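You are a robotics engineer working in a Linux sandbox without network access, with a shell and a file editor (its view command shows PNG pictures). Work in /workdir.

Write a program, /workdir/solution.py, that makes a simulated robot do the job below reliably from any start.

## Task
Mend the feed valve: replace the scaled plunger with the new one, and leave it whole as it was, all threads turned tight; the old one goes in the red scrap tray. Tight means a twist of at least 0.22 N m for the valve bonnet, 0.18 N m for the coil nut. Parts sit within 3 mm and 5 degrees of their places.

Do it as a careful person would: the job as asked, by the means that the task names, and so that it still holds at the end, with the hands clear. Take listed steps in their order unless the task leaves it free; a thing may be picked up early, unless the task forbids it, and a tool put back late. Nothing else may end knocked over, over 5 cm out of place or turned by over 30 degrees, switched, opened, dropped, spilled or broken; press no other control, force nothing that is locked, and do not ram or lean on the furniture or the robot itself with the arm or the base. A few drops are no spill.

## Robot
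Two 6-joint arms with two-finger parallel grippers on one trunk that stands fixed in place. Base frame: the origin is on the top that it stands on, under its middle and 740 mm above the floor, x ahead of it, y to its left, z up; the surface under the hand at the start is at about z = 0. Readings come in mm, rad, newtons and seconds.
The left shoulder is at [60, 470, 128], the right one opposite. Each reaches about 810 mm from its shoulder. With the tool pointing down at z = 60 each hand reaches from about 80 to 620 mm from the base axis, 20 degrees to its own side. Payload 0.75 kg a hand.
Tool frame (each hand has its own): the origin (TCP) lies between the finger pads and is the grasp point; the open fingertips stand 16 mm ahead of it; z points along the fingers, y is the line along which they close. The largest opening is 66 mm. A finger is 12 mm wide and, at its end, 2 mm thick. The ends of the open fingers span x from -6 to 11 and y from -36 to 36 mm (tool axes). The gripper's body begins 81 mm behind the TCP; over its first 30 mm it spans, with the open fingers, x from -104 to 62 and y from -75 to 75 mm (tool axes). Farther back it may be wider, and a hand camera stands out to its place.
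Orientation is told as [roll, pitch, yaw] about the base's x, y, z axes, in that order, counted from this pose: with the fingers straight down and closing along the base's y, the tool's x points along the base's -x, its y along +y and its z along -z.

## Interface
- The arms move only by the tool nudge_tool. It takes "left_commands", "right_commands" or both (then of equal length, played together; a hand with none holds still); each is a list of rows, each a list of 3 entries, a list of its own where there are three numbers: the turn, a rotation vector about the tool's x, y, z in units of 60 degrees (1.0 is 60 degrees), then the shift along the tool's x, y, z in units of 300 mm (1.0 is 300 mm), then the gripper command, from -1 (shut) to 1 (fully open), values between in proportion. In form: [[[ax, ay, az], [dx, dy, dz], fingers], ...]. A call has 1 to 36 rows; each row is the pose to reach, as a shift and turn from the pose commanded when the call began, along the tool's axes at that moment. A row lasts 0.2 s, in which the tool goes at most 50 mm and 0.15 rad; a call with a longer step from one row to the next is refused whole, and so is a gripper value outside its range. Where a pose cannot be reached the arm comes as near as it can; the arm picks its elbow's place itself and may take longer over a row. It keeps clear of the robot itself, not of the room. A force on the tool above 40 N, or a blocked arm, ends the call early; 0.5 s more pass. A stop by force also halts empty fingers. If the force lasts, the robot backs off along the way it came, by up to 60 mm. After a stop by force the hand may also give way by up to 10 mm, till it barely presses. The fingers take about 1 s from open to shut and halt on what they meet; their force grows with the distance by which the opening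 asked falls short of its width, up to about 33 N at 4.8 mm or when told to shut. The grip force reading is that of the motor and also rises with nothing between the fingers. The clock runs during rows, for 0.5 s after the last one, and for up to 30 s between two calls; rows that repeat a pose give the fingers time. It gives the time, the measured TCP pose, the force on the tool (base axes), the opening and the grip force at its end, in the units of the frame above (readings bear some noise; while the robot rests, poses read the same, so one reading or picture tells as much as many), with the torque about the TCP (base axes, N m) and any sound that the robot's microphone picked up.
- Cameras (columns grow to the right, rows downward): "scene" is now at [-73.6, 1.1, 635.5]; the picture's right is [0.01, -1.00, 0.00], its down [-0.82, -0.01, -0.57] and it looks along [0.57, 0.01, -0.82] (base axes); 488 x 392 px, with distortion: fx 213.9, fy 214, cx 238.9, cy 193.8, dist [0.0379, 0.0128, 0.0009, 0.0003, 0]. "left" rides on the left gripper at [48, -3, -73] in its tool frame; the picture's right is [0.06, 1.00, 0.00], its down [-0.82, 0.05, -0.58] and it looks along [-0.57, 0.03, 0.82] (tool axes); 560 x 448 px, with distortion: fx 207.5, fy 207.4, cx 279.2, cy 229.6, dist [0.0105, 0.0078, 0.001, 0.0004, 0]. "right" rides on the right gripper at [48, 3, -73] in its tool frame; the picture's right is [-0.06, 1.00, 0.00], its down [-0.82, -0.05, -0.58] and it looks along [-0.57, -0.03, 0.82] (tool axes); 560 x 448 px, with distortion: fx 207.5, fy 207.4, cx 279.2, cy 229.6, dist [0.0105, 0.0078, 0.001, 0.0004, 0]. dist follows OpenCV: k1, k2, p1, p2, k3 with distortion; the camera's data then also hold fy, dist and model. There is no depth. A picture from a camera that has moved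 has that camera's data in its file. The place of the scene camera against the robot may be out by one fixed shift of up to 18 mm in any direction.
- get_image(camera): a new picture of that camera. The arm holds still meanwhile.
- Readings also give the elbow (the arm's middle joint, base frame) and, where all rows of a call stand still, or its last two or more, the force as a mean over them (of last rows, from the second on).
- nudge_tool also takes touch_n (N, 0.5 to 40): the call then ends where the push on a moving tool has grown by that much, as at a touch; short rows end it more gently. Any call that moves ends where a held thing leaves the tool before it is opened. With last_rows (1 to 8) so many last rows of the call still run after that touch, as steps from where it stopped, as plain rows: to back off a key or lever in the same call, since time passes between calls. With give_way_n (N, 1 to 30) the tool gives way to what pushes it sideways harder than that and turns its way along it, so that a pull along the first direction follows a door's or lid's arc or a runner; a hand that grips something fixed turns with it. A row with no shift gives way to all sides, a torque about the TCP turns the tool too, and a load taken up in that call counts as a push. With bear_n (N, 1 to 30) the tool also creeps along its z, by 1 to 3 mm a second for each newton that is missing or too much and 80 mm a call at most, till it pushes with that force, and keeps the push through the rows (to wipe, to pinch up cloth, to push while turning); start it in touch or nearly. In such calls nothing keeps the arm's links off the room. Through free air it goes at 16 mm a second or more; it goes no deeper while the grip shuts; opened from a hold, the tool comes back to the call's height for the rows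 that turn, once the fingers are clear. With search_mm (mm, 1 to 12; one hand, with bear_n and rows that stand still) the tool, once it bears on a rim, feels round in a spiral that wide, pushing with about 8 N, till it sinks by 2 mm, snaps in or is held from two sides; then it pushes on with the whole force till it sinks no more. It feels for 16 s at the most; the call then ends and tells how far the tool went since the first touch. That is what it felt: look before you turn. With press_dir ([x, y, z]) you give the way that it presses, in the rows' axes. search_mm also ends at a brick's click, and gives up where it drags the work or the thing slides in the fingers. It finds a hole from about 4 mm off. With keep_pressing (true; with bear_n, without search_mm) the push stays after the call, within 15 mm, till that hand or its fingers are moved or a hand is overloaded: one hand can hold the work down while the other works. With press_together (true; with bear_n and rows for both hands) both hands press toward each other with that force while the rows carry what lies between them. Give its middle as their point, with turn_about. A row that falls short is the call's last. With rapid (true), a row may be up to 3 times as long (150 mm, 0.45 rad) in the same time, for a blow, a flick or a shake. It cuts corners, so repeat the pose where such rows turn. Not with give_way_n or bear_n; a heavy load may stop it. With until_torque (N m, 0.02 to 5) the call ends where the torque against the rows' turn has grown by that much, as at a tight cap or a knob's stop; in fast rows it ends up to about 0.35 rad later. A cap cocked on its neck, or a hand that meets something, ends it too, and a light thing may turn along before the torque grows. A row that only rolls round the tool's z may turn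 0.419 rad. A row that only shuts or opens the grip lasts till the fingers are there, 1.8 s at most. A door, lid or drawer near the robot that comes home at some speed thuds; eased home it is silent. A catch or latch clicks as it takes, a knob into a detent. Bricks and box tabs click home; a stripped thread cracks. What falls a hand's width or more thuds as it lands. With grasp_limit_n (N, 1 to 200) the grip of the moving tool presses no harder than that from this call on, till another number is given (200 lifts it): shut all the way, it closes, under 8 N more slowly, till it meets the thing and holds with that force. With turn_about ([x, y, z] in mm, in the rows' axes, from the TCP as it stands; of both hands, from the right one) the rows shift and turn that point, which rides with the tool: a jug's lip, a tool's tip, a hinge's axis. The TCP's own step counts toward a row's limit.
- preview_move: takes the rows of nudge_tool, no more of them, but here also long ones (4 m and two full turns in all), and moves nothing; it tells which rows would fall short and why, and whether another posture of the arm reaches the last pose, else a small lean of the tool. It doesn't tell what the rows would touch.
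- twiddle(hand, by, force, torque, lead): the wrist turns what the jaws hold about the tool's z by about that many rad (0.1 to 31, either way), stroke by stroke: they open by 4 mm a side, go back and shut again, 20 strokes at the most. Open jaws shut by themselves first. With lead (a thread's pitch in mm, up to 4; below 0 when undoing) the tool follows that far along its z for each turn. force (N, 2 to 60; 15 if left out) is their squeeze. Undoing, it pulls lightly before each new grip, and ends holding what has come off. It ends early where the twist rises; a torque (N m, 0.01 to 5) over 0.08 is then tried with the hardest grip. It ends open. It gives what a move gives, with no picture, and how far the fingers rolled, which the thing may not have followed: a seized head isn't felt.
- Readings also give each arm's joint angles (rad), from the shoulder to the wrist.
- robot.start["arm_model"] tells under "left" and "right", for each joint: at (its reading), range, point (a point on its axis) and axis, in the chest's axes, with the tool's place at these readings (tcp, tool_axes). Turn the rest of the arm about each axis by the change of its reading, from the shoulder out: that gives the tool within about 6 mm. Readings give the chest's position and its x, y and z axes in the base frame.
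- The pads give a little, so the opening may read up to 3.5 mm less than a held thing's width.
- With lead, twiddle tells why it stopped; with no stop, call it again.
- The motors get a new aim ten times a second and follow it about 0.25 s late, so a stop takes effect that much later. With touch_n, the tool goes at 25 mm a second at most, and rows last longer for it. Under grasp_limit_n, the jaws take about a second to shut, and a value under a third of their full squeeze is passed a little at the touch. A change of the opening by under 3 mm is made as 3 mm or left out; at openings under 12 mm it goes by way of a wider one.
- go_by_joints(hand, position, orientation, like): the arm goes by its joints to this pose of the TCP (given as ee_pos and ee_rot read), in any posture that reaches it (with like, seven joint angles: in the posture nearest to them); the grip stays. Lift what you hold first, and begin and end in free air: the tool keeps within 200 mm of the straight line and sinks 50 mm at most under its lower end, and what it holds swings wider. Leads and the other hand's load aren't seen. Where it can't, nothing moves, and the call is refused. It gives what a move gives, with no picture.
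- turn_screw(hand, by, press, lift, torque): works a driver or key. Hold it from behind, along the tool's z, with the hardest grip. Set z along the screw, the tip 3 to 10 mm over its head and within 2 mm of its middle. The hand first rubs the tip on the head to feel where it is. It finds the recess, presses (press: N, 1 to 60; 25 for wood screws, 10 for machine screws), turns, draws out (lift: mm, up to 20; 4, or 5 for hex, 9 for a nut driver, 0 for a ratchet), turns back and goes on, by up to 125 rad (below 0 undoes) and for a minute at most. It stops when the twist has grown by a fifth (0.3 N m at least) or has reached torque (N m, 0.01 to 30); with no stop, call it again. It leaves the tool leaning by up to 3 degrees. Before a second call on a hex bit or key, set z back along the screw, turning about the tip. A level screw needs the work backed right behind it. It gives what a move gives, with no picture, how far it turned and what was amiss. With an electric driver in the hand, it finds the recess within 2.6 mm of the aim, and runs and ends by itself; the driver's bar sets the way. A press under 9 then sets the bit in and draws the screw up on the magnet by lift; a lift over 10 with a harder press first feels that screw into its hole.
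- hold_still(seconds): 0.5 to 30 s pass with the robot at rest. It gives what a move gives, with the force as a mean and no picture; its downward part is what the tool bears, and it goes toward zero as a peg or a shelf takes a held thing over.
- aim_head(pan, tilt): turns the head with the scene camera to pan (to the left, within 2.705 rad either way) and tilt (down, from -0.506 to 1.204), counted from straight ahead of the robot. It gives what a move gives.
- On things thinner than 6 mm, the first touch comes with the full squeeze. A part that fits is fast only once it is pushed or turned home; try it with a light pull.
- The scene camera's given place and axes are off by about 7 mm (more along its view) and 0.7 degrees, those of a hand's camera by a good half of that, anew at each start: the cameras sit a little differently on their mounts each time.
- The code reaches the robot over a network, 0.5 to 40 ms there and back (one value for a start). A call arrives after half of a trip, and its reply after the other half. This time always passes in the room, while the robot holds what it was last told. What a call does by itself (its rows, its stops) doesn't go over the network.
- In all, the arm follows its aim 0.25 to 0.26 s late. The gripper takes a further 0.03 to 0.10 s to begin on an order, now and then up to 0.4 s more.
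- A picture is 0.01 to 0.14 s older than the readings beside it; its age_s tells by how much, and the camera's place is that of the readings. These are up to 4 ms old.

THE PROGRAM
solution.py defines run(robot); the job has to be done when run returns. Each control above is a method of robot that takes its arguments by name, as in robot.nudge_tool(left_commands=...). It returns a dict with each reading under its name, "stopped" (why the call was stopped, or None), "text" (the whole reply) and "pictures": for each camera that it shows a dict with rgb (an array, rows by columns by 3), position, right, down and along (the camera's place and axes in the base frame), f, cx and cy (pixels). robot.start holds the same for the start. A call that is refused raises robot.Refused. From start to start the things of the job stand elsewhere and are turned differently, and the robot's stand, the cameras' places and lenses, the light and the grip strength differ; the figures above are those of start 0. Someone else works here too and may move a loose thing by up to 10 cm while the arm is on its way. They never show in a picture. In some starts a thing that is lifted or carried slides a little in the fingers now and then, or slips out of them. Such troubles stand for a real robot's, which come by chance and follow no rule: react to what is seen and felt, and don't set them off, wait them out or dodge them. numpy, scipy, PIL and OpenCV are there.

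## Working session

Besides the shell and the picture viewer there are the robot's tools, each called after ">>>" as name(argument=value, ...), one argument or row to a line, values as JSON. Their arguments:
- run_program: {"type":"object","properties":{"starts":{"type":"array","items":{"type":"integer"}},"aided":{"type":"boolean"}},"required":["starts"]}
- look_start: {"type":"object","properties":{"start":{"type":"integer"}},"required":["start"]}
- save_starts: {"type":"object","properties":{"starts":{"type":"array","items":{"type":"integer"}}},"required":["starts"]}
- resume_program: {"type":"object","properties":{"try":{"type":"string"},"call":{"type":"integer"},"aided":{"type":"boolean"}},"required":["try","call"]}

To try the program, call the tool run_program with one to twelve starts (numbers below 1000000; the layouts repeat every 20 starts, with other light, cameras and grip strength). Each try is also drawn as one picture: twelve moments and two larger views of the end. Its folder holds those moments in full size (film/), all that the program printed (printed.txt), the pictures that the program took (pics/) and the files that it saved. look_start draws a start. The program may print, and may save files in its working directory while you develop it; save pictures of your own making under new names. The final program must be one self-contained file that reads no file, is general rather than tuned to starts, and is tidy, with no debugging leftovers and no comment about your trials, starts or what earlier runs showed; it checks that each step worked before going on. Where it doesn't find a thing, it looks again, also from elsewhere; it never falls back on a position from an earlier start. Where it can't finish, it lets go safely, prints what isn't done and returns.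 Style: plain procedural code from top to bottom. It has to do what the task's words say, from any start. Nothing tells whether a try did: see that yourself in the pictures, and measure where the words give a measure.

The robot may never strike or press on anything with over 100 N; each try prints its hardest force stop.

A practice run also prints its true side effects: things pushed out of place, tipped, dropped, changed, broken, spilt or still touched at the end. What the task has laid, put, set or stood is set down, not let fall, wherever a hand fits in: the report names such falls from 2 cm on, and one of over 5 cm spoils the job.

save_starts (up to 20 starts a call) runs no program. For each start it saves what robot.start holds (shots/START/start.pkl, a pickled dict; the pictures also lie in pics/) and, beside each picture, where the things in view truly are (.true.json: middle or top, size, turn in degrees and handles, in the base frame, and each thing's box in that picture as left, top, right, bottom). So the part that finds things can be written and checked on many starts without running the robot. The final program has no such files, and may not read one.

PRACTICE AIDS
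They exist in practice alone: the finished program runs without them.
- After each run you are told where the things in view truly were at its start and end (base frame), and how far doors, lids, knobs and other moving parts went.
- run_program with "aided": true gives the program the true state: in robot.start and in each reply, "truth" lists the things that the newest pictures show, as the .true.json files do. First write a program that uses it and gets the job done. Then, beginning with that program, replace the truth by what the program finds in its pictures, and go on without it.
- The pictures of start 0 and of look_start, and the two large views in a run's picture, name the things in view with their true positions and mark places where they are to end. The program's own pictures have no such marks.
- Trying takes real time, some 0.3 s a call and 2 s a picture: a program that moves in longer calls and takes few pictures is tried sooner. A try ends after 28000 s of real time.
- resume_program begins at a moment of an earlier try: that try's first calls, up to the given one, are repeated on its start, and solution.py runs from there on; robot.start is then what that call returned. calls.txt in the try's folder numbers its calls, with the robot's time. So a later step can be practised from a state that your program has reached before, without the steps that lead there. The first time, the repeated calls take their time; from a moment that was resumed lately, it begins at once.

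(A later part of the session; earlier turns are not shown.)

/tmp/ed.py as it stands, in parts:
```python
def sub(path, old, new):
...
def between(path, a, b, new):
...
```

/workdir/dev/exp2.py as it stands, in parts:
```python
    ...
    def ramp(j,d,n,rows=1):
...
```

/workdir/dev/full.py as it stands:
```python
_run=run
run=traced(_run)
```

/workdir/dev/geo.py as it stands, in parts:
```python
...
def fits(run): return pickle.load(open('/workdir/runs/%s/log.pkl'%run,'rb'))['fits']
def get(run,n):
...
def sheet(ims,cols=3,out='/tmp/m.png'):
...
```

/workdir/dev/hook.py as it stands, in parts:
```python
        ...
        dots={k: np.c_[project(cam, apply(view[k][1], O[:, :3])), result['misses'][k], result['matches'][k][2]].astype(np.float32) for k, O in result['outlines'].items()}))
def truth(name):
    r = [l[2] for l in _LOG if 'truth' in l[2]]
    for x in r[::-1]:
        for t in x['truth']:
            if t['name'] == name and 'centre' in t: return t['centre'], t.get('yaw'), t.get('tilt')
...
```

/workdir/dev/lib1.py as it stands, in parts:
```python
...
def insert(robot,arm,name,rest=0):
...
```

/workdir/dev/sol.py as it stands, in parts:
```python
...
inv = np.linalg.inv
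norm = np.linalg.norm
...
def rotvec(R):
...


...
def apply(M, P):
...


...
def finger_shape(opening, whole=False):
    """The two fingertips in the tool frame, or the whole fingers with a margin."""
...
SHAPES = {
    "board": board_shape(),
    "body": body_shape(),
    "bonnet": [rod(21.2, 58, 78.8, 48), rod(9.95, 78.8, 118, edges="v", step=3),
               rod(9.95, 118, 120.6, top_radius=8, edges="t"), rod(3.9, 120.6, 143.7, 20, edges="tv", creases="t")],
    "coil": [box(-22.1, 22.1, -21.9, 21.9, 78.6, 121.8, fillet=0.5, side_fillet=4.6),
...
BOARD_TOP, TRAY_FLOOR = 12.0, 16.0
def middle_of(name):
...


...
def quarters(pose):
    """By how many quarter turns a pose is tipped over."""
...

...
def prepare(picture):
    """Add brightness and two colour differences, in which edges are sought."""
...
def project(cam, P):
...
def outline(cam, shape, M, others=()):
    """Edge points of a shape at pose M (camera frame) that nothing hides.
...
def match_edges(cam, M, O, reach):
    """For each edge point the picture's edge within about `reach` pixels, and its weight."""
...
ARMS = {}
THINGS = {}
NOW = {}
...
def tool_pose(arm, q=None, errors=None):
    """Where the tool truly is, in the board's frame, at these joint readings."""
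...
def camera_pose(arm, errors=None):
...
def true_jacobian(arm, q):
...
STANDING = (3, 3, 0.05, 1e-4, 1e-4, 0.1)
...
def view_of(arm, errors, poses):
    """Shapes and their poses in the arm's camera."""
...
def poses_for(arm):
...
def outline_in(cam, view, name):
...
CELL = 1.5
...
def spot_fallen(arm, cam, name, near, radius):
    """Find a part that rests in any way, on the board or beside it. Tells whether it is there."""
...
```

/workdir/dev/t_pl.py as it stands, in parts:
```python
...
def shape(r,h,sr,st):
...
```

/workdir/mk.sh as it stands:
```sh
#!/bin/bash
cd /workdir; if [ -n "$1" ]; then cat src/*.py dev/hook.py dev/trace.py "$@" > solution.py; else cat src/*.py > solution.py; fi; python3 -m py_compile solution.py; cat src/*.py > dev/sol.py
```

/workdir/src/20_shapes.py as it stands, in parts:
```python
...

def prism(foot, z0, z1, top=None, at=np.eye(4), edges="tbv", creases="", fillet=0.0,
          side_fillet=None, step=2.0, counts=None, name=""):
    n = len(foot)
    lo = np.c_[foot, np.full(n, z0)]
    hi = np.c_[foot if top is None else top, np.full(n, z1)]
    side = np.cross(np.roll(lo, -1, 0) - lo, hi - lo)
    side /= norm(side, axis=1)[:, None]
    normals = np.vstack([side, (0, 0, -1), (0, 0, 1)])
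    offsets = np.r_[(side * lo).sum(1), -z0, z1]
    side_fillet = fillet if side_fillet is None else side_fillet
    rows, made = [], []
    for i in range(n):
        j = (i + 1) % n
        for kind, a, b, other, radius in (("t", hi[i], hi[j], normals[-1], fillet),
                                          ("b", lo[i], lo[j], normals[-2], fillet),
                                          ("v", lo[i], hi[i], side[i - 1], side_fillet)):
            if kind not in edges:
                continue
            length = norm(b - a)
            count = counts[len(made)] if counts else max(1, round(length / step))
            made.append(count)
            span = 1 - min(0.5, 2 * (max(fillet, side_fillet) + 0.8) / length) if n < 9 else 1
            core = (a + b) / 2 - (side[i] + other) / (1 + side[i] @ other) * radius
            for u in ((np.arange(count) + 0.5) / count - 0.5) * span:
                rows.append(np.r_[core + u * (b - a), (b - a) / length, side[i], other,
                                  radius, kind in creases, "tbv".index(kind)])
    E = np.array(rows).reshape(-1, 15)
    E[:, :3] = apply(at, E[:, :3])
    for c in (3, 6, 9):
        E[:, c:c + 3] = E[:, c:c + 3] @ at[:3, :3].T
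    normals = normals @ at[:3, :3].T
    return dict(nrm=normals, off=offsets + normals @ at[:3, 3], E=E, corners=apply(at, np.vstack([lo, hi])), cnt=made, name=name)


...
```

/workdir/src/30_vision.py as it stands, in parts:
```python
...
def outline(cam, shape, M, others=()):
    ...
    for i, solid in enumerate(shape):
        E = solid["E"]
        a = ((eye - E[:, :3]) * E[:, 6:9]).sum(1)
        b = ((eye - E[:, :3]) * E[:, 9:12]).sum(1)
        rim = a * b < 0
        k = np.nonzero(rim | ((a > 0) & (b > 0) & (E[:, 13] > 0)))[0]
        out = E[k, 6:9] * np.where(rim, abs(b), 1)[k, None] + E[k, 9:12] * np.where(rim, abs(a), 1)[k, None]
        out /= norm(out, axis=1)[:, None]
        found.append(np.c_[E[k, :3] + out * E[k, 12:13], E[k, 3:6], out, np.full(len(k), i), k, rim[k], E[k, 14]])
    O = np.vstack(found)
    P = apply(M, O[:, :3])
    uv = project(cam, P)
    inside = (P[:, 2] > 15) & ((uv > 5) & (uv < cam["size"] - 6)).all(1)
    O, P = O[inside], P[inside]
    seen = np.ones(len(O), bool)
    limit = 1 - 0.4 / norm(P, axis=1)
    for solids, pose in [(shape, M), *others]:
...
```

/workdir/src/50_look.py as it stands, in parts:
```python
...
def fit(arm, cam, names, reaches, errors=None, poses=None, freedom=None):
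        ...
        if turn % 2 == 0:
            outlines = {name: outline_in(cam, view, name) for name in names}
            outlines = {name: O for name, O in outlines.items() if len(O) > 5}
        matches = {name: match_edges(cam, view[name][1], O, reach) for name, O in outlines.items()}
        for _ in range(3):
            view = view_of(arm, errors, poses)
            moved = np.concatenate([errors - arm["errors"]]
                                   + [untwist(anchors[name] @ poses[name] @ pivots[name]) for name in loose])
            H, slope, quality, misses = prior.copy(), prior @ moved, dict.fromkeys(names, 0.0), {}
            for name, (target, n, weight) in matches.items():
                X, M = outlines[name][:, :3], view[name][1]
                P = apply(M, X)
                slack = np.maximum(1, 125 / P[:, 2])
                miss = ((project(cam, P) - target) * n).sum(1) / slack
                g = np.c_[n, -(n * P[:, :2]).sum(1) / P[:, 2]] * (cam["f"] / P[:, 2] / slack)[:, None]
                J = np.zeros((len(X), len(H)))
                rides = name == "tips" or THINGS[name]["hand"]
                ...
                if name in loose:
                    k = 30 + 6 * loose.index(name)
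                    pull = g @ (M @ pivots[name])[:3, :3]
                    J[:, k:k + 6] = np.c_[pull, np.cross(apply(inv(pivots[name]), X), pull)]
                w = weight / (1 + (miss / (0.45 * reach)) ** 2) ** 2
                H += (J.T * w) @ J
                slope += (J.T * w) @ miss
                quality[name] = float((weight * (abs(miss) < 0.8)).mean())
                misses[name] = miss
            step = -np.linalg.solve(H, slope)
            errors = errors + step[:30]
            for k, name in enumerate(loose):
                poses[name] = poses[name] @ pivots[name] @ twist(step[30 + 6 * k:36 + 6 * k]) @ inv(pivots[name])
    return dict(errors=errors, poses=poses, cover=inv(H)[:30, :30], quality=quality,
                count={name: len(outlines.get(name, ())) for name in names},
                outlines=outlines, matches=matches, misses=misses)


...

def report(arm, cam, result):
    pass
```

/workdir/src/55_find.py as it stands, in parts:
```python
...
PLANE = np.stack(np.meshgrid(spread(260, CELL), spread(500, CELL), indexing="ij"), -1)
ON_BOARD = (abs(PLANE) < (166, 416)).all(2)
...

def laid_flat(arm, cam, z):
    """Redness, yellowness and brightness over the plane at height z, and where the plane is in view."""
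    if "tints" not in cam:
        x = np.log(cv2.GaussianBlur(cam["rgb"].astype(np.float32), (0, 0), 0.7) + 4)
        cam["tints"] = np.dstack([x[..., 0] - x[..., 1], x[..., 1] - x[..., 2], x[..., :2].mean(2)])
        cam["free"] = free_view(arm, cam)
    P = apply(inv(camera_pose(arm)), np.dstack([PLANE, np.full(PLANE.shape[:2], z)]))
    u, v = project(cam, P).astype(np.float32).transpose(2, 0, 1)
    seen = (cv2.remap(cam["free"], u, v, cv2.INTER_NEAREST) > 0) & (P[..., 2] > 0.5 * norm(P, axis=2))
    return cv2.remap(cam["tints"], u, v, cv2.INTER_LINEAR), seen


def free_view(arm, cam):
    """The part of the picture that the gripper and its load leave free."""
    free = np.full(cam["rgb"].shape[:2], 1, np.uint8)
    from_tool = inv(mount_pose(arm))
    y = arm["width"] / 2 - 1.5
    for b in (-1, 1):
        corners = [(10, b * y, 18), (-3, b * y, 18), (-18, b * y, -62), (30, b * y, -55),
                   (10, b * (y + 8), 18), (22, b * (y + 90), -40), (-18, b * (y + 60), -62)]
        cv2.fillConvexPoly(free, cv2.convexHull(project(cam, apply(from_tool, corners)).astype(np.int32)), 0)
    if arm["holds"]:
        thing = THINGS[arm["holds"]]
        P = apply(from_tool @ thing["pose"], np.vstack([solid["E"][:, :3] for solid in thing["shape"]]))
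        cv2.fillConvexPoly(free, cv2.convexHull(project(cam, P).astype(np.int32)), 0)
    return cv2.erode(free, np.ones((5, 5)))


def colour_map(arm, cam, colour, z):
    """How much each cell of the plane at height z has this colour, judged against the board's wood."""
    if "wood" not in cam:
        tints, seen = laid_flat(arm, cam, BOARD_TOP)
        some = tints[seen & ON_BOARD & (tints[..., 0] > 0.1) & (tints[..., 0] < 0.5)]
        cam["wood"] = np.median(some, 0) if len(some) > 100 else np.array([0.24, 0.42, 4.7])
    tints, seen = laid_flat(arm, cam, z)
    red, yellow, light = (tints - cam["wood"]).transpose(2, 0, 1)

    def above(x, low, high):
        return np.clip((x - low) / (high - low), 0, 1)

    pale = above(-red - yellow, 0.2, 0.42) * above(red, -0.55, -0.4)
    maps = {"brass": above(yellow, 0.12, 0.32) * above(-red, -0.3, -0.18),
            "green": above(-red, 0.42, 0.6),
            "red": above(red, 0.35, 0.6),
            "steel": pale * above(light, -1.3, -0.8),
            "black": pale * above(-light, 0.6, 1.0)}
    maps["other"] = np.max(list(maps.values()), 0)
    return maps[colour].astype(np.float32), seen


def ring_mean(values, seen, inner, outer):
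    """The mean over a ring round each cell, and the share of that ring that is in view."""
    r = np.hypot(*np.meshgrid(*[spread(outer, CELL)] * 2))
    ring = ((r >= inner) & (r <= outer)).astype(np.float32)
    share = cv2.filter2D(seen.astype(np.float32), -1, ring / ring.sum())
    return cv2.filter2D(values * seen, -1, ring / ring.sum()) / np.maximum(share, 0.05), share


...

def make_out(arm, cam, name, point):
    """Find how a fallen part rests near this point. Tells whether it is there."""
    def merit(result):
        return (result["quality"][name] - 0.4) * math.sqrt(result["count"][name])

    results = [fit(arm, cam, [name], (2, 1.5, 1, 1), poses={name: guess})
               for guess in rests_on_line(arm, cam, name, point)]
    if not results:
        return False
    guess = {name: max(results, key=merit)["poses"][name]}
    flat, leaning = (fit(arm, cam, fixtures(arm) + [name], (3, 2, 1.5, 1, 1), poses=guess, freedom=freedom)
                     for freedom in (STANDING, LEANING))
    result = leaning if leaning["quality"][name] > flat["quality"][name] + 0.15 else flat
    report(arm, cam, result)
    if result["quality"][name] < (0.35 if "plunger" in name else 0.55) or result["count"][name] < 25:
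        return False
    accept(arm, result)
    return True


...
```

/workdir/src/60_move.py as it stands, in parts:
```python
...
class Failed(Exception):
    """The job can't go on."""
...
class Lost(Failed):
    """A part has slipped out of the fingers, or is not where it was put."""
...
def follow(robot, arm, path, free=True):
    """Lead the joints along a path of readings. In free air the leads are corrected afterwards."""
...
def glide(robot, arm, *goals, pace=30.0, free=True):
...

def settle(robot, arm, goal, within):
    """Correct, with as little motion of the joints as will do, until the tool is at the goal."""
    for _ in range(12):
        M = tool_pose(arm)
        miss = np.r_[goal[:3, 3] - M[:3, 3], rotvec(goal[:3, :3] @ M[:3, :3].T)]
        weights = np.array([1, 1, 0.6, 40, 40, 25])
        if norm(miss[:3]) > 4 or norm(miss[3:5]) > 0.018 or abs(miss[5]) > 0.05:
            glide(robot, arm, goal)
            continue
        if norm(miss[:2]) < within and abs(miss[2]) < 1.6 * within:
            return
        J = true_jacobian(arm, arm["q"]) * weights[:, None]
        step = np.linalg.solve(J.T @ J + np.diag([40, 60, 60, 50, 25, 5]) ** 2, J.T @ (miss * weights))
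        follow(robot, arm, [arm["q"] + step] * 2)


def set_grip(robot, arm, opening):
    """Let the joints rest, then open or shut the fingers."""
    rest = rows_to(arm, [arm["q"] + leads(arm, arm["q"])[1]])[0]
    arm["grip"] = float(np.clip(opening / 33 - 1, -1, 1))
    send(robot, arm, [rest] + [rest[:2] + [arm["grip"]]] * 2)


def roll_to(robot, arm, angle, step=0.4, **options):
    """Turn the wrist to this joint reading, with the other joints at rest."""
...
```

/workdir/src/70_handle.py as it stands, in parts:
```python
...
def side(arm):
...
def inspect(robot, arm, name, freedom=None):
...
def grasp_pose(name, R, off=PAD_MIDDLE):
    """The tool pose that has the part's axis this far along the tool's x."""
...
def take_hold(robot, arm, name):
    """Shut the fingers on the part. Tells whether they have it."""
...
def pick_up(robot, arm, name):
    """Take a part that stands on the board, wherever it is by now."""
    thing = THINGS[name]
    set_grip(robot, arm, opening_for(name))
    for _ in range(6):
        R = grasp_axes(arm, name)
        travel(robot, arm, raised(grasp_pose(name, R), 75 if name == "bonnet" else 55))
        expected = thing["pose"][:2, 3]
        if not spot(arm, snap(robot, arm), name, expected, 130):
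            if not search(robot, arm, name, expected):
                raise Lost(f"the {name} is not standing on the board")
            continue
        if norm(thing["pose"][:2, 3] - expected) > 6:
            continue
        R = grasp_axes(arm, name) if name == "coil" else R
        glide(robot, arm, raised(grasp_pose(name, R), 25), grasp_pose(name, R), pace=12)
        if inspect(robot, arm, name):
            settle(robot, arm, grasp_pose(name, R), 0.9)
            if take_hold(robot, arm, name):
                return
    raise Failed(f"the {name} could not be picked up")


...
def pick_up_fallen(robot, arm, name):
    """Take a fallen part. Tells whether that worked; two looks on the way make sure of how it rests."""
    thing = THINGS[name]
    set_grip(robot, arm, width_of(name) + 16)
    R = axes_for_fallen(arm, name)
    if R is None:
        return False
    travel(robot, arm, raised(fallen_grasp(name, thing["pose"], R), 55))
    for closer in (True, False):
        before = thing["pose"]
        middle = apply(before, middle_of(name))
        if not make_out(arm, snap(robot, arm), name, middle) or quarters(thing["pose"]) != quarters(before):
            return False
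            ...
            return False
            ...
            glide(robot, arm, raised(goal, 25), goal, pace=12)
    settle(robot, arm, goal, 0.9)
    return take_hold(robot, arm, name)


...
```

```bash
cd /workdir && cp -r src /tmp/src_bak_$(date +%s) && cp -r src dev/src_v1 && cat dev/show.py dev/replay.py dev/t_lying.py dev/lying.py; cat /tmp/t.py; grep -h "settle" runs/03[5-9]*/trace.txt runs/04*/trace.txt | awk -F'None' '{print $2}' | tr -d '[]' | awk '{d=sqrt($1*$1+$2*$2+$3*$3); if(d>2.2) print d, $0}' | sort -n | tail -20
```

```text
import sys; sys.path.insert(0,'/workdir/dev')
from geo import *
def show(f,name=None,half=70,scale=4):
    names=[k for k in f['quality'] if k!='tips']
    name=name or names[-1]
    shp=lambda k: SHAPES[k]
    M=f['view'][name]; z=PARTS[name]['grip']-15 if name in PARTS else 60
    c=project(f['cam'],apply(M,(0,0,z)))
    x0,y0=int(c[0]-half),int(c[1]-half)
    im=Image.fromarray(f['cam']['rgb']).crop((x0,y0,x0+2*half,y0+2*half)).resize((int(2*half*scale),)*2,Image.BICUBIC); raw=im.copy(); d=ImageDraw.Draw(im)
    for k,D in f['dots'].items():
        for u,v,m,w in D:
            x,y=(u-x0+.5)*scale,(v-y0+.5)*scale
            col=(0,255,0) if abs(m)<.8 and w>.5 else (255,255,0) if abs(m)<.8 else (255,0,0)
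            if k!=name: col=tuple(c//2+(60 if i==2 else 0) for i,c in enumerate(col))
            d.ellipse((x-1,y-1,x+1,y+1),fill=col)
    im=im.rotate(180); ImageDraw.Draw(im).text((3,3),'%d %s %.2f'%(f['n'],name,f['quality'].get(name,0)),fill=(255,255,0)); return im,raw.rotate(180)
if __name__=='__main__':
    import argparse
    a=argparse.ArgumentParser();a.add_argument('run');a.add_argument('n',nargs='+',type=int);a.add_argument('--half',type=int,default=60);a.add_argument('-s',type=float,default=4);a.add_argument('--raw',action='store_true');a.add_argument('-c',type=int,default=3);a.add_argument('--name')
    a=a.parse_args(); F=fits(a.run); ims=[]
    for n in a.n:
        f=[f for f in F if f['n']==n][-1]; im,raw=show(f,a.name,a.half,a.s); ims+= [im,raw] if a.raw else [im]
    sheet(ims,a.c)
"""restore the program's state as it was at a logged fit"""
import sys,copy; sys.path.insert(0,'/workdir/dev')
from show import *
def restore(f):
    sol.THINGS.clear(); sol.ARMS.clear()
    for k,v in f['things'].items(): sol.THINGS[k]=dict(copy.deepcopy(v),shape=sol.SHAPES[k])
    arm=copy.deepcopy(f['arm']); sol.ARMS[arm['hand']]=arm; sol.NOW['base']=f['base']
    sol.NOW['fingers'],sol.NOW['tips']=finger_shape(arm['width'],whole=True),finger_shape(arm['width'])
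    cam=prepare({k:v for k,v in f['cam'].items() if k not in('tints','free','wood')}); return arm,cam
import sys,time,glob; sys.path.insert(0,'/workdir/dev')
from replay import *
run,name,n0,n1=sys.argv[1],sys.argv[2],int(sys.argv[3]),int(sys.argv[4])
F=fits(run); done=set(); ims=[]
for f in F:
    if not n0<=f['n']<=n1 or f['n'] in done: continue
    done.add(f['n']); arm,cam=restore(f); last=[]
    sol.report=lambda a,c,r: last.append(r)
    near=apply(sol.THINGS[name]['pose'],middle_of(name))[:2]
    t=time.time(); ok=sol.spot_fallen(arm,cam,name,near,300); P=sol.THINGS[name]['pose']
    print(f['n'],ok,['%.2f/%d'%(r['quality'][name],r['count'][name]) for r in last],quarters(P),apply(P,middle_of(name)).round(1),P[:3,2].round(2),'%.1fs'%(time.time()-t))
    if last and len(ims)<12:
        r=last[-1] if ok else max(last,key=lambda r:r['quality'][name]); view=sol.view_of(arm,r['errors'],r['poses'])
        g=dict(f,view={k:v[1] for k,v in view.items()},quality=r['quality'],dots={k:np.c_[project(cam,apply(view[k][1],O[:,:3])),r['misses'][k],r['matches'][k][2]] for k,O in r['outlines'].items()})
        ims.append(show(g,name,60,2.5)[0])
sheet(ims,4)
def lying(name):
    def job(robot):
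        get_ready(robot); arm=nearest_arm('body',name)
        rng=np.random.default_rng(int(robot.start['right_ee_pos'][0]*10))
        move_part(robot,arm,name,lambda r,a:None)
        a=np.array([-40,-130])+rng.uniform(-40,40,2)*(1,0.7)
        g=holding_at(arm,resting(name,a,rng.uniform(-1,1),BOARD_TOP+rng.uniform(40,90))); g[:3,:3]=g[:3,:3]@rot((0,0.15,0)); travel(robot,arm,g)
        try: set_grip(robot,arm,30)
        except Lost: THINGS[name].update(fallen=True,pose=resting(name,a))
        for pose in list(lookouts(arm,a))[:7]:
            travel(robot,arm,pose); cam=snap(robot,arm); take_bearings(arm,cam)
    return traced(job)
run=lying('new plunger')
import sys,time; sys.path.insert(0,'/workdir/dev')
from replay import *
def colour_at(arm,cam,colour,points):
    eye=sol.camera_pose(arm)[:3,3]; z=20
    xy=(points+(eye-points)*((z-points[:,2])/(eye[2]-points[:,2]))[:,None])[:,:2]
    i,j=np.round((xy-PLANE[0,0])/CELL).astype(int).T
    return sol.colour_map(arm,cam,colour,z)[0][i,j]
name='new plunger'
for run,xy,n0 in (('043_start1',(322-355,-105),40),('043_start7',(324-355,-114),37)):
    for f in [f for f in fits(run) if f['n']>=n0]:
        arm,cam=restore(f); arm['errors']=f['errors']; best={}
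        for g in sol.rests_on_line(arm,cam,name,np.r_[xy,20]):
            r=sol.fit(arm,cam,[name],(2,1.5,1,1),poses={name:g}); P=r['poses'][name]; k=(quarters(P),round(P[0,2]))
            if abs(P[1,2])>0.3: continue
            st=colour_at(arm,cam,'steel',apply(P,[(0,0,z) for z in range(64,100,4)])).mean()
            bl=colour_at(arm,cam,'black',apply(P,[(0,0,z) for z in np.arange(55,62)]))
            v=((r['quality'][name]-0.4)*np.sqrt(r['count'][name]),r['quality'][name],st,bl.mean(),bl.max())
            best[k]=max(best.get(k,(-9,)),v)
        print(f['n'],' | '.join('%s m%.1f q%.2f st%.2f bl%.2f %.2f'%(k,*v) for k,v in sorted(best.items())))
2.20454   0.2 -1.1 -1.9
2.26495  -0.8  0.7 -2. 
2.30651  1.2 0.8 1.8
2.35584  -0.1 -0.5  2.3
2.43721  -1.6  0.7  1.7
2.52389  -0.3  1.2  2.2
2.57099   0.7 -0.6  2.4
2.5807   0.  -1.5  2.1
3.51852  0.3 0.2 3.5
19.0313   -2.5  -3.7 -18.5
```

```bash
cd /workdir && cat > /tmp/e1.py <<'EOF'
import sys,re; sys.path.insert(0,'/tmp')
from ed import *
between('src/60_move.py','def settle(','def set_grip(','''def settle(robot, arm, goal, within):
    """Correct, with as little motion of the joints as will do, until the tool is at the goal.

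    Tells whether it has come near; it gives up early where something is in the way."""
    weights, lead, distances = np.array([1, 1, 0.6, 40, 40, 25]), arm["lead"].copy(), []
    for _ in range(12):
        M = tool_pose(arm)
        miss = np.r_[goal[:3, 3] - M[:3, 3], rotvec(goal[:3, :3] @ M[:3, :3].T)]
        distances.append(norm(miss[:3]))
        if len(distances) > 3 and min(distances[-3:]) > max(5, distances[-4] - 2):
            arm["lead"] = lead
            return False
        if distances[-1] > 4 or norm(miss[3:5]) > 0.018 or abs(miss[5]) > 0.05:
            glide(robot, arm, goal)
            continue
        if norm(miss[:2]) < within and abs(miss[2]) < 1.6 * within:
            return True
        J = true_jacobian(arm, arm["q"]) * weights[:, None]
        step = np.linalg.solve(J.T @ J + np.diag([40, 60, 60, 50, 25, 5]) ** 2, J.T @ (miss * weights))
        follow(robot, arm, [arm["q"] + step] * 2)
    return distances[-1] < 5


''')
sub('src/70_handle.py','''        if inspect(robot, arm, name):
            settle(robot, arm, grasp_pose(name, R), 0.9)
            if take_hold(robot, arm, name):
                return
    raise Failed(f"the {name} could not be picked up")''','''        if inspect(robot, arm, name) and settle(robot, arm, grasp_pose(name, R), 0.9):
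            if take_hold(robot, arm, name):
                return
    raise Lost(f"the {name} could not be picked up")''')
sub('src/70_handle.py','''    settle(robot, arm, goal, 0.9)
    return take_hold(robot, arm, name)''','''    return settle(robot, arm, goal, 0.9) and take_hold(robot, arm, name)''')
# strip development-only pieces
for f in ('50_look','55_find','70_handle'):
    p='src/%s.py'%f; s=open(p).read()
    s=s.replace('''def report(arm, cam, result):
    pass


''','')
    s=re.sub(r'\n *report\(arm, cam, result\)','',s)
    open(p,'w').write(s)
p='src/20_shapes.py'; s=open(p).read()
s=re.sub(r', name="[a-z0-9]+"','',s); open(p,'w').write(s)
sub(p,'''def prism(foot, z0, z1, top=None, at=np.eye(4), edges="tbv", creases="", fillet=0.0,
          side_fillet=None, step=2.0, counts=None, name=""):
''','''def prism(foot, z0, z1, top=None, at=np.eye(4), edges="tbv", creases="", fillet=0.0, side_fillet=None, step=2.0):
    """A convex solid. Its edges count where they are its outline; those named as creases count anywhere.

    Columns of the edge points: point, direction, the two faces' normals, fillet radius, crease."""
''')
sub(p,"    rows, made = [], []\n","    rows = []\n")
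sub(p,'''            count = counts[len(made)] if counts else max(1, round(length / step))
            made.append(count)
''','''            count = max(1, round(length / step))
''')
sub(p,'''                rows.append(np.r_[core + u * (b - a), (b - a) / length, side[i], other,
                                  radius, kind in creases, "tbv".index(kind)])
    E = np.array(rows).reshape(-1, 15)''','''                rows.append(np.r_[core + u * (b - a), (b - a) / length, side[i], other, radius, kind in creases])
    E = np.array(rows).reshape(-1, 14)''')
sub(p,", cnt=made, name=name)",")")
sub('src/30_vision.py',"np.full(len(k), i), k, rim[k], E[k, 14]])","np.full(len(k), i)])")
p='src/50_look.py'
sub(p,"H, slope, quality, misses = prior.copy(), prior @ moved, dict.fromkeys(names, 0.0), {}","H, slope, quality = prior.copy(), prior @ moved, dict.fromkeys(names, 0.0)")
sub(p,"                misses[name] = miss\n","")
sub(p,''' for name in names},
                outlines=outlines, matches=matches, misses=misses)''',''' for name in names})''')
EOF
python3 /tmp/e1.py && grep -n "report\|\"name\"\|cnt" src/*.py; tail -5 src/50_look.py; cat dev/geo.py | head -40
```

```text
    O = np.vstack([O[rim][::2], O[~rim][::max(1, (~rim).sum() // 60)]])
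    guesses = M @ grid(spread(120, 6), spread(240, 6), rz=spread(12, 3))
    return inv(to_camera) @ likeliest(cam, M, O, guesses, 1)[0]


import sys,pickle; sys.path.insert(0,'/workdir/dev')
from sol import *
import sol
from PIL import Image,ImageDraw
np.set_printoptions(linewidth=200,suppress=True,precision=2)
def fits(run): return pickle.load(open('/workdir/runs/%s/log.pkl'%run,'rb'))['fits']
def get(run,n):
    f=[f for f in fits(run) if f['n']==n][-1]; f['cam']=prepare(f['cam']); return f
def draw(cam,items,centre=None,half=70,scale=5,occ=(),tag='',dots=None):
    """items: [(shape,M)]"""
    if centre is None: centre=project(cam,items[0][1][:3,3])
    x0,y0=int(centre[0]-half),int(centre[1]-half)
    im=Image.fromarray(cam['rgb']).crop((x0,y0,x0+2*half,y0+2*half)).resize((int(2*half*scale),)*2,Image.BICUBIC); d=ImageDraw.Draw(im)
    for k,(sh,M) in enumerate(items):
        O=outline(cam,sh,M,[o for j,o in enumerate(items) if j!=k]+list(occ))
        for u,v in project(cam,apply(M,O[:,:3])):
            x,y=(u-x0+.5)*scale,(v-y0+.5)*scale; d.ellipse((x-1,y-1,x+1,y+1),fill=[(0,255,255),(255,0,255),(0,255,0),(255,255,0)][k%4])
    im=im.rotate(180); ImageDraw.Draw(im).text((3,3),tag,fill=(255,255,0)); return im
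def sheet(ims,cols=3,out='/tmp/m.png'):
    w=max(i.width for i in ims);h=max(i.height for i in ims);cols=min(cols,len(ims))
    W=Image.new('RGB',(w*cols,h*((len(ims)+cols-1)//cols)))
    for k,i in enumerate(ims): W.paste(i,((k%cols)*w,(k//cols)*h))
    W.save(out)
def occl(f): return [(finger_shape(f['width'],True),f['view']['fingers'])]
def geofit(make,p,obs,sig=1.0,reaches=(2,1.5,1,1,1)):
    """make(p,i)->(shape,Mlocal); obs: [(cam,M,occ)]"""
    keys=list(p); x0=np.array([p[k] for k in keys],float); x=x0.copy()
    for reach in reaches:
        H=np.eye(len(x))/sig**2; g=H@(x-x0); q=[]
        for i,(cam,M,occ) in enumerate(obs):
            sh,L=make(dict(zip(keys,x)),i,None); O=outline(cam,sh,M@L,occ)
            if len(O)<5: continue
            t,n,w=match_edges(cam,M@L,O,reach); cnt=[s['cnt'] for s in sh]
            def pts(x):
                sh,L=make(dict(zip(keys,x)),i,cnt); P=np.array([sh[int(o[9])]['E'][int(o[10]),:3]+o[6:9]*sh[int(o[9])]['E'][int(o[10]),12] for o in O])
                return ((project(cam,apply(M@L,P))-t)*n).sum(1)
            m=pts(x); J=np.array([(pts(x+0.05*e)-m)/0.05 for e in np.eye(len(x))]).T
            ww=w/(1+(m/(0.45*reach))**2)**2; H+=(J.T*ww)@J; g+=(J.T*ww)@m; q.append((w*(abs(m)<.8)).mean())
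        x-=np.linalg.solve(H,g)
    print({k:'%.2f±%.2f'%(v,s) for k,v,s in zip(keys,x,np.sqrt(np.diag(inv(H))))},np.round(q,2)); return dict(zip(keys,x))
```

```bash
cd /workdir && ls runs/043_start1 runs/043_start1/pics | head -50; ls runs/042_start3 runs/042_start3/pics | head -30; ls runs/042_start3/pics | wc -l; du -sh runs; df -h /workdir | tail -1
```

```text
runs/043_start1:
calls.txt
film
film.png
log.pkl
pics
printed.txt
solution.py
trace.txt

runs/043_start1/pics:
000_left.json
000_left.png
000_right.json
000_right.png
000_scene.json
000_scene.png
005_left.json
005_left.png
007_left.json
007_left.png
010_left.json
010_left.png
012_left.json
012_left.png
015_left.json
015_left.png
017_left.json
017_left.png
021_right.json
021_right.png
024_right.json
024_right.png
026_right.json
026_right.png
029_right.json
029_right.png
031_right.json
031_right.png
034_right.json
034_right.png
038_right.json
038_right.png
040_right.json
040_right.png
047_right.json
047_right.png
052_right.json
052_right.png
055_right.json
runs/042_start3:
calls.txt
film.png
printed.txt
solution.py
trace.txt
0
812M	runs
/dev/vda        252G  2.2G   79G   3% /ls: cannot access 'runs/042_start3/pics': No such file or directory
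ls: cannot access 'runs/042_start3/pics': No such file or directory
```

```bash
cd /workdir && cat > /tmp/e2.py <<'EOF'
import sys,re; sys.path.insert(0,'/tmp')
from ed import *
between('dev/hook.py','def report(','def truth(','''def report(arm, cam, result):
    _FITS.append(dict(n=_IM[0], hand=arm['hand'], cam={k: v for k, v in cam.items() if k not in ('tones', 'maps', 'tints', 'free')},
        width=arm['width'], quality=result['quality'], count=result['count'], q=arm['q'].copy(),
        arm={k: _cp.deepcopy(v) for k, v in arm.items()}, base=NOW['base'], things={k: {a: b for a, b in v.items() if a != 'shape'} for k, v in THINGS.items()},
        errors=result['errors'], poses=result['poses']))
_fit = fit; _LAST = [None]; _accept = accept
def fit(arm, cam, *a, **k):
    r = _fit(arm, cam, *a, **k); r['cam'] = cam; _LAST[0] = r; return r
def accept(arm, result, *a):
    report(arm, result['cam'], result); _LAST[0] = None; _accept(arm, result, *a)
def _reporting(fn):
    f = globals()[fn]
    def g(arm, cam, *a, **k):
        _LAST[0] = None; r = f(arm, cam, *a, **k)
        if not r and (_LAST[0] or fn in ('spot', 'spot_fallen')):
            report(arm, cam, _LAST[0] or dict(quality={}, count={}, errors=arm['errors'], poses=poses_for(arm)))
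        _LAST[0] = None
        return r
    globals()[fn] = g
for _f in ('take_bearings', 'find_fingertips', 'spot', 'make_out', 'examine', 'spot_fallen'): _reporting(_f)
''')
s=open('dev/show.py').read()
s=s.replace('''def show(f,name=None,half=70,scale=4):
''','''import copy
def restore(f):
    sol.THINGS.clear(); sol.ARMS.clear()
    for k,v in f['things'].items(): sol.THINGS[k]=dict(copy.deepcopy(v),shape=sol.SHAPES[k])
    arm=copy.deepcopy(f['arm']); sol.ARMS[arm['hand']]=arm; sol.NOW['base']=f['base']
    sol.NOW['fingers'],sol.NOW['tips']=finger_shape(arm['width'],whole=True),finger_shape(arm['width'])
    cam=prepare({k:v for k,v in f['cam'].items() if k not in('tints','free','wood')}); return arm,cam
def dotted(f):
    arm,cam=restore(f); view=sol.view_of(arm,f['errors'],f['poses']); dots={}
    for k in f['quality']:
        O=sol.outline_in(cam,view,k)
        if len(O)>5:
            t,n,w=match_edges(cam,view[k][1],O,1); P=apply(view[k][1],O[:,:3]); uv=project(cam,P)
            dots[k]=np.c_[uv,((uv-t)*n).sum(1)/np.maximum(1,125/P[:,2]),w]
    return dict(f,view={k:v[1] for k,v in view.items()},dots=dots)
def show(f,name=None,half=70,scale=4):
    f=dotted(f)
''')
open('dev/show.py','w').write(s)
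open('dev/replay.py','w').write("import sys; sys.path.insert(0,'/workdir/dev')\nfrom show import *\n")
open('dev/t_lying.py','w').write('''import sys,time,glob; sys.path.insert(0,'/workdir/dev')
from replay import *
run,name,n0,n1=sys.argv[1],sys.argv[2],int(sys.argv[3]),int(sys.argv[4])
F=fits(run); done=set(); ims=[]; _fit=sol.fit; last=[]
def fit2(arm,cam,names,*a,**k):
    r=_fit(arm,cam,names,*a,**k)
    if k.get('freedom')==STANDING: last.append(r)
    return r
sol.fit=fit2
for f in F:
    if not n0<=f['n']<=n1 or f['n'] in done: continue
    done.add(f['n']); arm,cam=restore(f); arm['errors']=f['errors']; last.clear()
    near=apply(sol.THINGS[name]['pose'],middle_of(name))[:2]
    t=time.time(); ok=sol.spot_fallen(arm,cam,name,near,300); P=sol.THINGS[name]['pose']
    print(f['n'],ok,['%.2f/%d'%(r['quality'][name],r['count'][name]) for r in last],quarters(P),apply(P,middle_of(name)).round(1),P[:3,2].round(2),'%.1fs'%(time.time()-t))
    if last and len(ims)<12:
        r=last[-1] if ok else max(last,key=lambda r:r['quality'][name])
        ims.append(show(dict(f,quality=r['quality'],errors=r['errors'],poses=r['poses']),name,60,2.5)[0])
if ims: sheet(ims,4)
''')
EOF
python3 /tmp/e2.py && ./mk.sh dev/full.py && python3 dev/t_lying.py 043_start1 'new plunger' 40 60; python3 dev/t_lying.py 043_start7 'new plunger' 37 60; cat runs/043_start6/printed.txt | head; cat runs/042_start3/printed.txt runs/042_start4/printed.txt
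```

```text
42 True ['0.47/90'] 1 [ -32.3 -108.1   18.9] [1.   0.01 0.  ] 0.7s
44 True ['0.39/104'] 1 [ -32.1 -104.8   18.8] [ 1.   -0.09 -0.  ] 0.7s
46 False ['0.33/103', '0.16/40', '0.06/63', '0.28/103'] 0 [ -57.6 -103.3   38.5] [0. 0. 1.] 2.3s
48 True ['0.00/0', '0.21/20', '0.22/20', '0.61/86'] 1 [ -32.5 -103.9   18.8] [ 0.99 -0.1  -0.  ] 2.1s
50 False ['0.11/17', '0.16/25', '0.21/25', '0.00/10'] 0 [ -57.6 -103.3   38.5] [0. 0. 1.] 1.9s
52 True ['0.54/80'] 1 [ -32.4 -107.6   18.8] [ 1.   -0.01 -0.  ] 0.6s
54 True ['0.43/71'] 1 [ -31.8 -109.2   18.8] [ 1.   -0.05  0.  ] 0.6s
39 True ['0.57/90'] 1 [ -29.8 -113.1   18.9] [ 1.   -0.01 -0.  ] 0.7s
41 True ['0.47/104'] 1 [ -29.4 -113.4   18.8] [ 1.    0.02 -0.  ] 0.7s
43 True ['0.46/103'] 1 [ -38.4 -117.7   18.9] [-1.   -0.02 -0.  ] 0.7s
45 True ['0.67/78'] 1 [ -29.8 -113.9   18.8] [ 1.    0.04 -0.  ] 0.7s
47 True ['0.80/87'] 1 [ -29.8 -114.4   18.8] [ 1.    0.03 -0.  ] 0.6s
49 True ['0.43/110'] 1 [ -38.6 -116.1   18.8] [-1.   -0.02  0.  ] 0.6s
51 True ['0.45/71'] 1 [ -29.  -118.    18.8] [ 1.    0.08 -0.  ] 0.7s
FAILED the new plunger could not be picked up ['job', 'move_part', 'pick_up']
[199] DROP bonnet [ -66. -164.  147.]
  [200] heard: thud
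the bonnet has slipped out; looking for it
[247] DROP old plunger [ 29. 114. 160.]
  [248] heard: thud
the old plunger has slipped out; looking for it
Stopping: the old plunger is lost or out of reach
[277] FAILED at []
Not done: put the old plunger in the scrap tray; put in the new plunger; refit the bonnet; refit the coil; refit the washer; refit the nut
[196] DROP bonnet [-13. 322. 145.]
  [197] heard: thud
the bonnet has slipped out; looking for it
[243] DROP old plunger [ 46. 188. 157.]
  [244] heard: thud
the old plunger has slipped out; looking for it
Stopping: the old plunger is lost or out of reach
[273] FAILED at []
Not done: put the old plunger in the scrap tray; put in the new plunger; refit the bonnet; refit the coil; refit the washer; refit the nut
```

View /tmp/m.png

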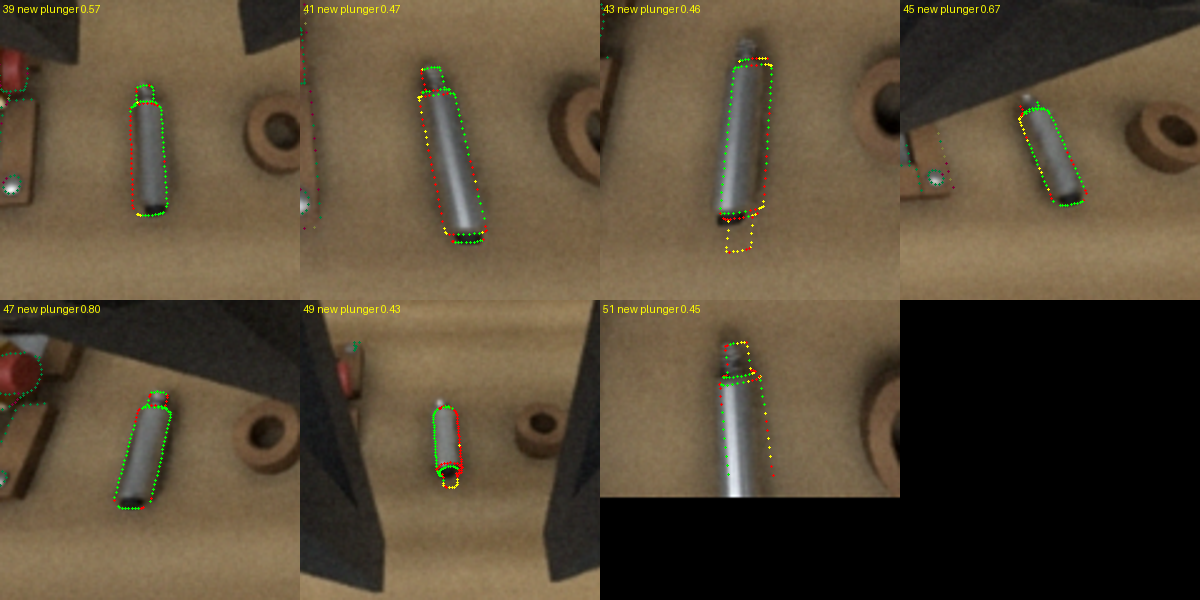

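```bash
cd /workdir && cat > /tmp/e3.py <<'EOF'
import sys,re; sys.path.insert(0,'/tmp')
from ed import *
p='src/55_find.py'
between(p,'def laid_flat(','def free_view(','''def laid_flat(arm, cam, image, z):
    """An image of this camera laid onto the plane at height z, and where that plane is in view."""
    if "free" not in cam:
        cam["free"] = free_view(arm, cam)
    P = apply(inv(camera_pose(arm)), np.dstack([PLANE, np.full(PLANE.shape[:2], z)]))
    u, v = project(cam, P).astype(np.float32).transpose(2, 0, 1)
    seen = (cv2.remap(cam["free"], u, v, cv2.INTER_NEAREST) > 0) & (P[..., 2] > 0.5 * norm(P, axis=2))
    return cv2.remap(image.astype(np.float32), u, v, cv2.INTER_LINEAR), seen


''')
between(p,'def colour_map(','def ring_mean(','''def ramp(x, low, high):
    return np.clip((x - low) / (high - low), 0, 1)


def colours(arm, cam):
    """How much each pixel has each of the things' colours, judged against the board's wood."""
    if "colours" not in cam:
        x = np.log(cv2.GaussianBlur(cam["rgb"].astype(np.float32), (0, 0), 0.7) + 4)
        tints = np.dstack([x[..., 0] - x[..., 1], x[..., 1] - x[..., 2], x[..., :2].mean(2)])
        flat, seen = laid_flat(arm, cam, tints, BOARD_TOP)
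        wood = flat[seen & ON_BOARD & (flat[..., 0] > 0.1) & (flat[..., 0] < 0.5)]
        red, yellow, light = (tints - (np.median(wood, 0) if len(wood) > 100 else (0.24, 0.42, 4.7))).transpose(2, 0, 1)
        pale = ramp(-red - yellow, 0.2, 0.42) * ramp(red, -0.55, -0.4)
        maps = {"brass": ramp(yellow, 0.12, 0.32) * ramp(-red, -0.3, -0.18),
                "green": ramp(-red, 0.42, 0.6),
                "red": ramp(red, 0.35, 0.6),
                "steel": pale * ramp(light, -1.3, -0.8),
                "black": pale * ramp(-light, 0.6, 1.0)}
        cam["colours"] = dict(maps, other=np.max(list(maps.values()), 0))
    return cam["colours"]


def colour_map(arm, cam, colour, z):
    return laid_flat(arm, cam, colours(arm, cam)[colour], z)


''')
sub(p,'''def make_out(arm, cam, name, point):
    """Find how a fallen part rests near this point. Tells whether it is there."""
    def merit(result):
        return (result["quality"][name] - 0.4) * math.sqrt(result["count"][name])
''','''def filled(arm, cam, name, result):
    """The share of a fitted part's outline that has something other than wood just within it."""
    M = inv(camera_pose(arm, result["errors"])) @ result["poses"][name]
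    O = outline(cam, SHAPES[name], M)
    u, v = np.clip(project(cam, apply(M, O[:, :3] - 2 * O[:, 6:9])).round(), 0, cam["size"] - 1).astype(int).T
    return colours(arm, cam)["other"][v, u].sum() / max(1, len(O))


def make_out(arm, cam, name, point):
    """Find how a fallen part rests near this point. Tells whether it is there."""
    def merit(result):
        return (result["quality"][name] + filled(arm, cam, name, result) - 1.3) * math.sqrt(result["count"][name])
''')
sub('dev/hook.py',"'tints', 'free')","'tints', 'free', 'colours')")
sub('dev/show.py',"('tints','free','wood')","('tints','free','wood','colours')")
EOF
python3 /tmp/e3.py && ./mk.sh dev/full.py && python3 dev/t_lying.py 043_start1 'new plunger' 40 60; python3 dev/t_lying.py 043_start7 'new plunger' 37 60; ls -la runs/*/log.pkl | awk '{print $9, int($5/1e6)}' | tr '\n' ' '; cat dev/t_fallen.py
```

```text
42 True ['0.48/90'] 1 [ -32.4 -108.1   18.9] [ 1.    0.01 -0.  ] 0.7s
44 True ['0.39/104'] 1 [ -32.1 -104.8   18.8] [ 1.   -0.09 -0.  ] 0.7s
46 False ['0.32/103', '0.09/110', '0.03/77', '0.19/111'] 0 [ -57.6 -103.3   38.5] [0. 0. 1.] 2.4s
48 True ['0.00/0', '0.15/10', '0.00/12', '0.58/86'] 1 [ -32.5 -104.1   18.9] [ 0.99 -0.11 -0.  ] 2.1s
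50 True ['0.03/11', '0.03/14', '0.00/34', '0.82/87'] 1 [ -32.  -105.6   18.8] [ 1.   -0.05 -0.  ] 2.1s
52 True ['0.54/80'] 1 [ -32.4 -107.6   18.8] [ 1. -0. -0.] 0.7s
54 True ['0.38/33'] 1 [ -44.1 -103.7   18.8] [-1.   -0.03 -0.  ] 0.6s
39 True ['0.56/90'] 1 [ -29.8 -113.1   18.9] [ 1.   -0.01 -0.  ] 0.7s
41 True ['0.47/104'] 1 [ -29.4 -113.4   18.8] [ 1.    0.02 -0.  ] 0.7s
43 True ['0.46/103'] 1 [ -38.4 -117.7   18.9] [-1.   -0.02 -0.  ] 0.7s
45 True ['0.67/78'] 1 [ -29.8 -113.9   18.8] [ 1.    0.04 -0.  ] 0.8s
47 True ['0.80/87'] 1 [ -29.8 -114.4   18.8] [ 1.    0.03 -0.  ] 0.7s
49 True ['0.40/106'] 0 [ -45.7 -113.1   38.4] [-0.  0.  1.] 0.7s
51 True ['0.44/71'] 1 [ -29.  -118.    18.8] [ 1.    0.08 -0.  ] 0.7s
runs/006_start0/log.pkl 13 runs/007_start0/log.pkl 2 runs/008_start0/log.pkl 2 runs/009_start0/log.pkl 10 runs/010_start0/log.pkl 0 runs/011_start0/log.pkl 1 runs/012_start0/log.pkl 4 runs/013_start0/log.pkl 3 runs/014_start0/log.pkl 5 runs/015_start0/log.pkl 0 runs/016_start0/log.pkl 17 runs/017_start0/log.pkl 8 runs/018_start0/log.pkl 1 runs/019_start0/log.pkl 0 runs/020_start0/log.pkl 13 runs/022_start4/log.pkl 14 runs/025_start18/log.pkl 36 runs/025_start4/log.pkl 34 runs/025_start7/log.pkl 28 runs/025_start8/log.pkl 38 runs/026_start18/log.pkl 25 runs/027_start11/log.pkl 34 runs/027_start5/log.pkl 34 runs/028_start11/log.pkl 11 runs/028_start12/log.pkl 11 runs/028_start13/log.pkl 11 runs/028_start14/log.pkl 11 runs/028_start5/log.pkl 11 runs/028_start6/log.pkl 11 runs/034_start18/log.pkl 31 runs/035_start5/log.pkl 31 runs/036_start18/log.pkl 6 runs/036_start4/log.pkl 14 runs/036_start5/log.pkl 22 runs/037_start38/log.pkl 28 runs/039_start1/log.pkl 24 runs/039_start8/log.pkl 31 runs/040_start2/log.pkl 20 runs/040_start3/log.pkl 20 runs/043_start1/log.pkl 19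 runs/043_start6/log.pkl 21 runs/043_start7/log.pkl 19 import sys,time,glob; sys.path.insert(0,'/workdir/dev')
from replay import *
def test(run,ns=None,names=('nut',)):
    F=fits(run); done=set()
    for f in F:
        name=list(f['quality'])[-1]
        if name not in names or f['n'] in done: continue
        t=f['things'][name]
        if t['freedom']!=sol.STANDING or (ns and f['n'] not in ns): continue
        done.add(f['n'])
        arm,cam=restore(f); ref=f['poses'][name]; arm['errors']=f['errors']
        for th in sol.THINGS.values(): th.setdefault('fallen',False)
        if 'tray' not in sol.THINGS: sol.add_thing('tray',upright(50,210,0),sol.STANDING)
        m=apply(ref,middle_of(name)); sol.THINGS[name]['pose']=ref
        t0=time.time(); best={}
        for g in sol.rests_on_line(arm,cam,name,m+(3,-2,0)):
            r=sol.fit(arm,cam,[name],(2,1.5,1,1),poses={name:g}); k=quarters(g)
            v=((r['quality'][name]-0.4)*np.sqrt(r['count'][name]),r['quality'][name],r['count'][name])
            best[k]=max(best.get(k,(-9,)),v)
        t1=time.time()
        ok=sol.spot_fallen(arm,cam,name,m[:2],300); P=sol.THINGS[name]['pose']
        print(run,f['n'],name,'d%.0f'%norm(f['view'][name][:3,3]+f['view'][name][:3,:3]@middle_of(name)),' | '.join('%d: %.1f q%.2f n%d'%(k,*v) for k,v in best.items()),'->',ok,quarters(P),(apply(P,middle_of(name))-m).round(1),'%.1fs %.1fs'%(t1-t0,time.time()-t1))
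if __name__=='__main__':
    for r in sys.argv[2:]: test(r,names=sys.argv[1].split(','))
```

```bash
cd /workdir && cat > /tmp/t2.py <<'EOF'
import sys; sys.path.insert(0,'/workdir/dev')
from replay import *
ims=[]
for run,xy,n0 in (('043_start1',(322-355,-105),40),('043_start7',(324-355,-114),37)):
    for f in [f for f in fits(run) if f['n']>=n0][:7]:
        arm,cam=restore(f); arm['errors']=f['errors']
        i,j=np.round((np.array(xy)-PLANE[0,0])/CELL).astype(int)
        c=sol.colours(arm,cam); 
        a=sol.laid_flat(arm,cam,cam['rgb'],19)[0]; b=sol.laid_flat(arm,cam,np.dstack([c['steel'],c['black'],c['other']])*255,19)[0]
        t=np.hstack([x[i-28:i+28,j-14:j+14][::-1,::-1] for x in (a,b)]).astype(np.uint8)
        ims.append(Image.fromarray(t).resize((168,168),Image.BICUBIC))
sheet(ims,7)
EOF
python3 /tmp/t2.py
```

```text
(no output)
```

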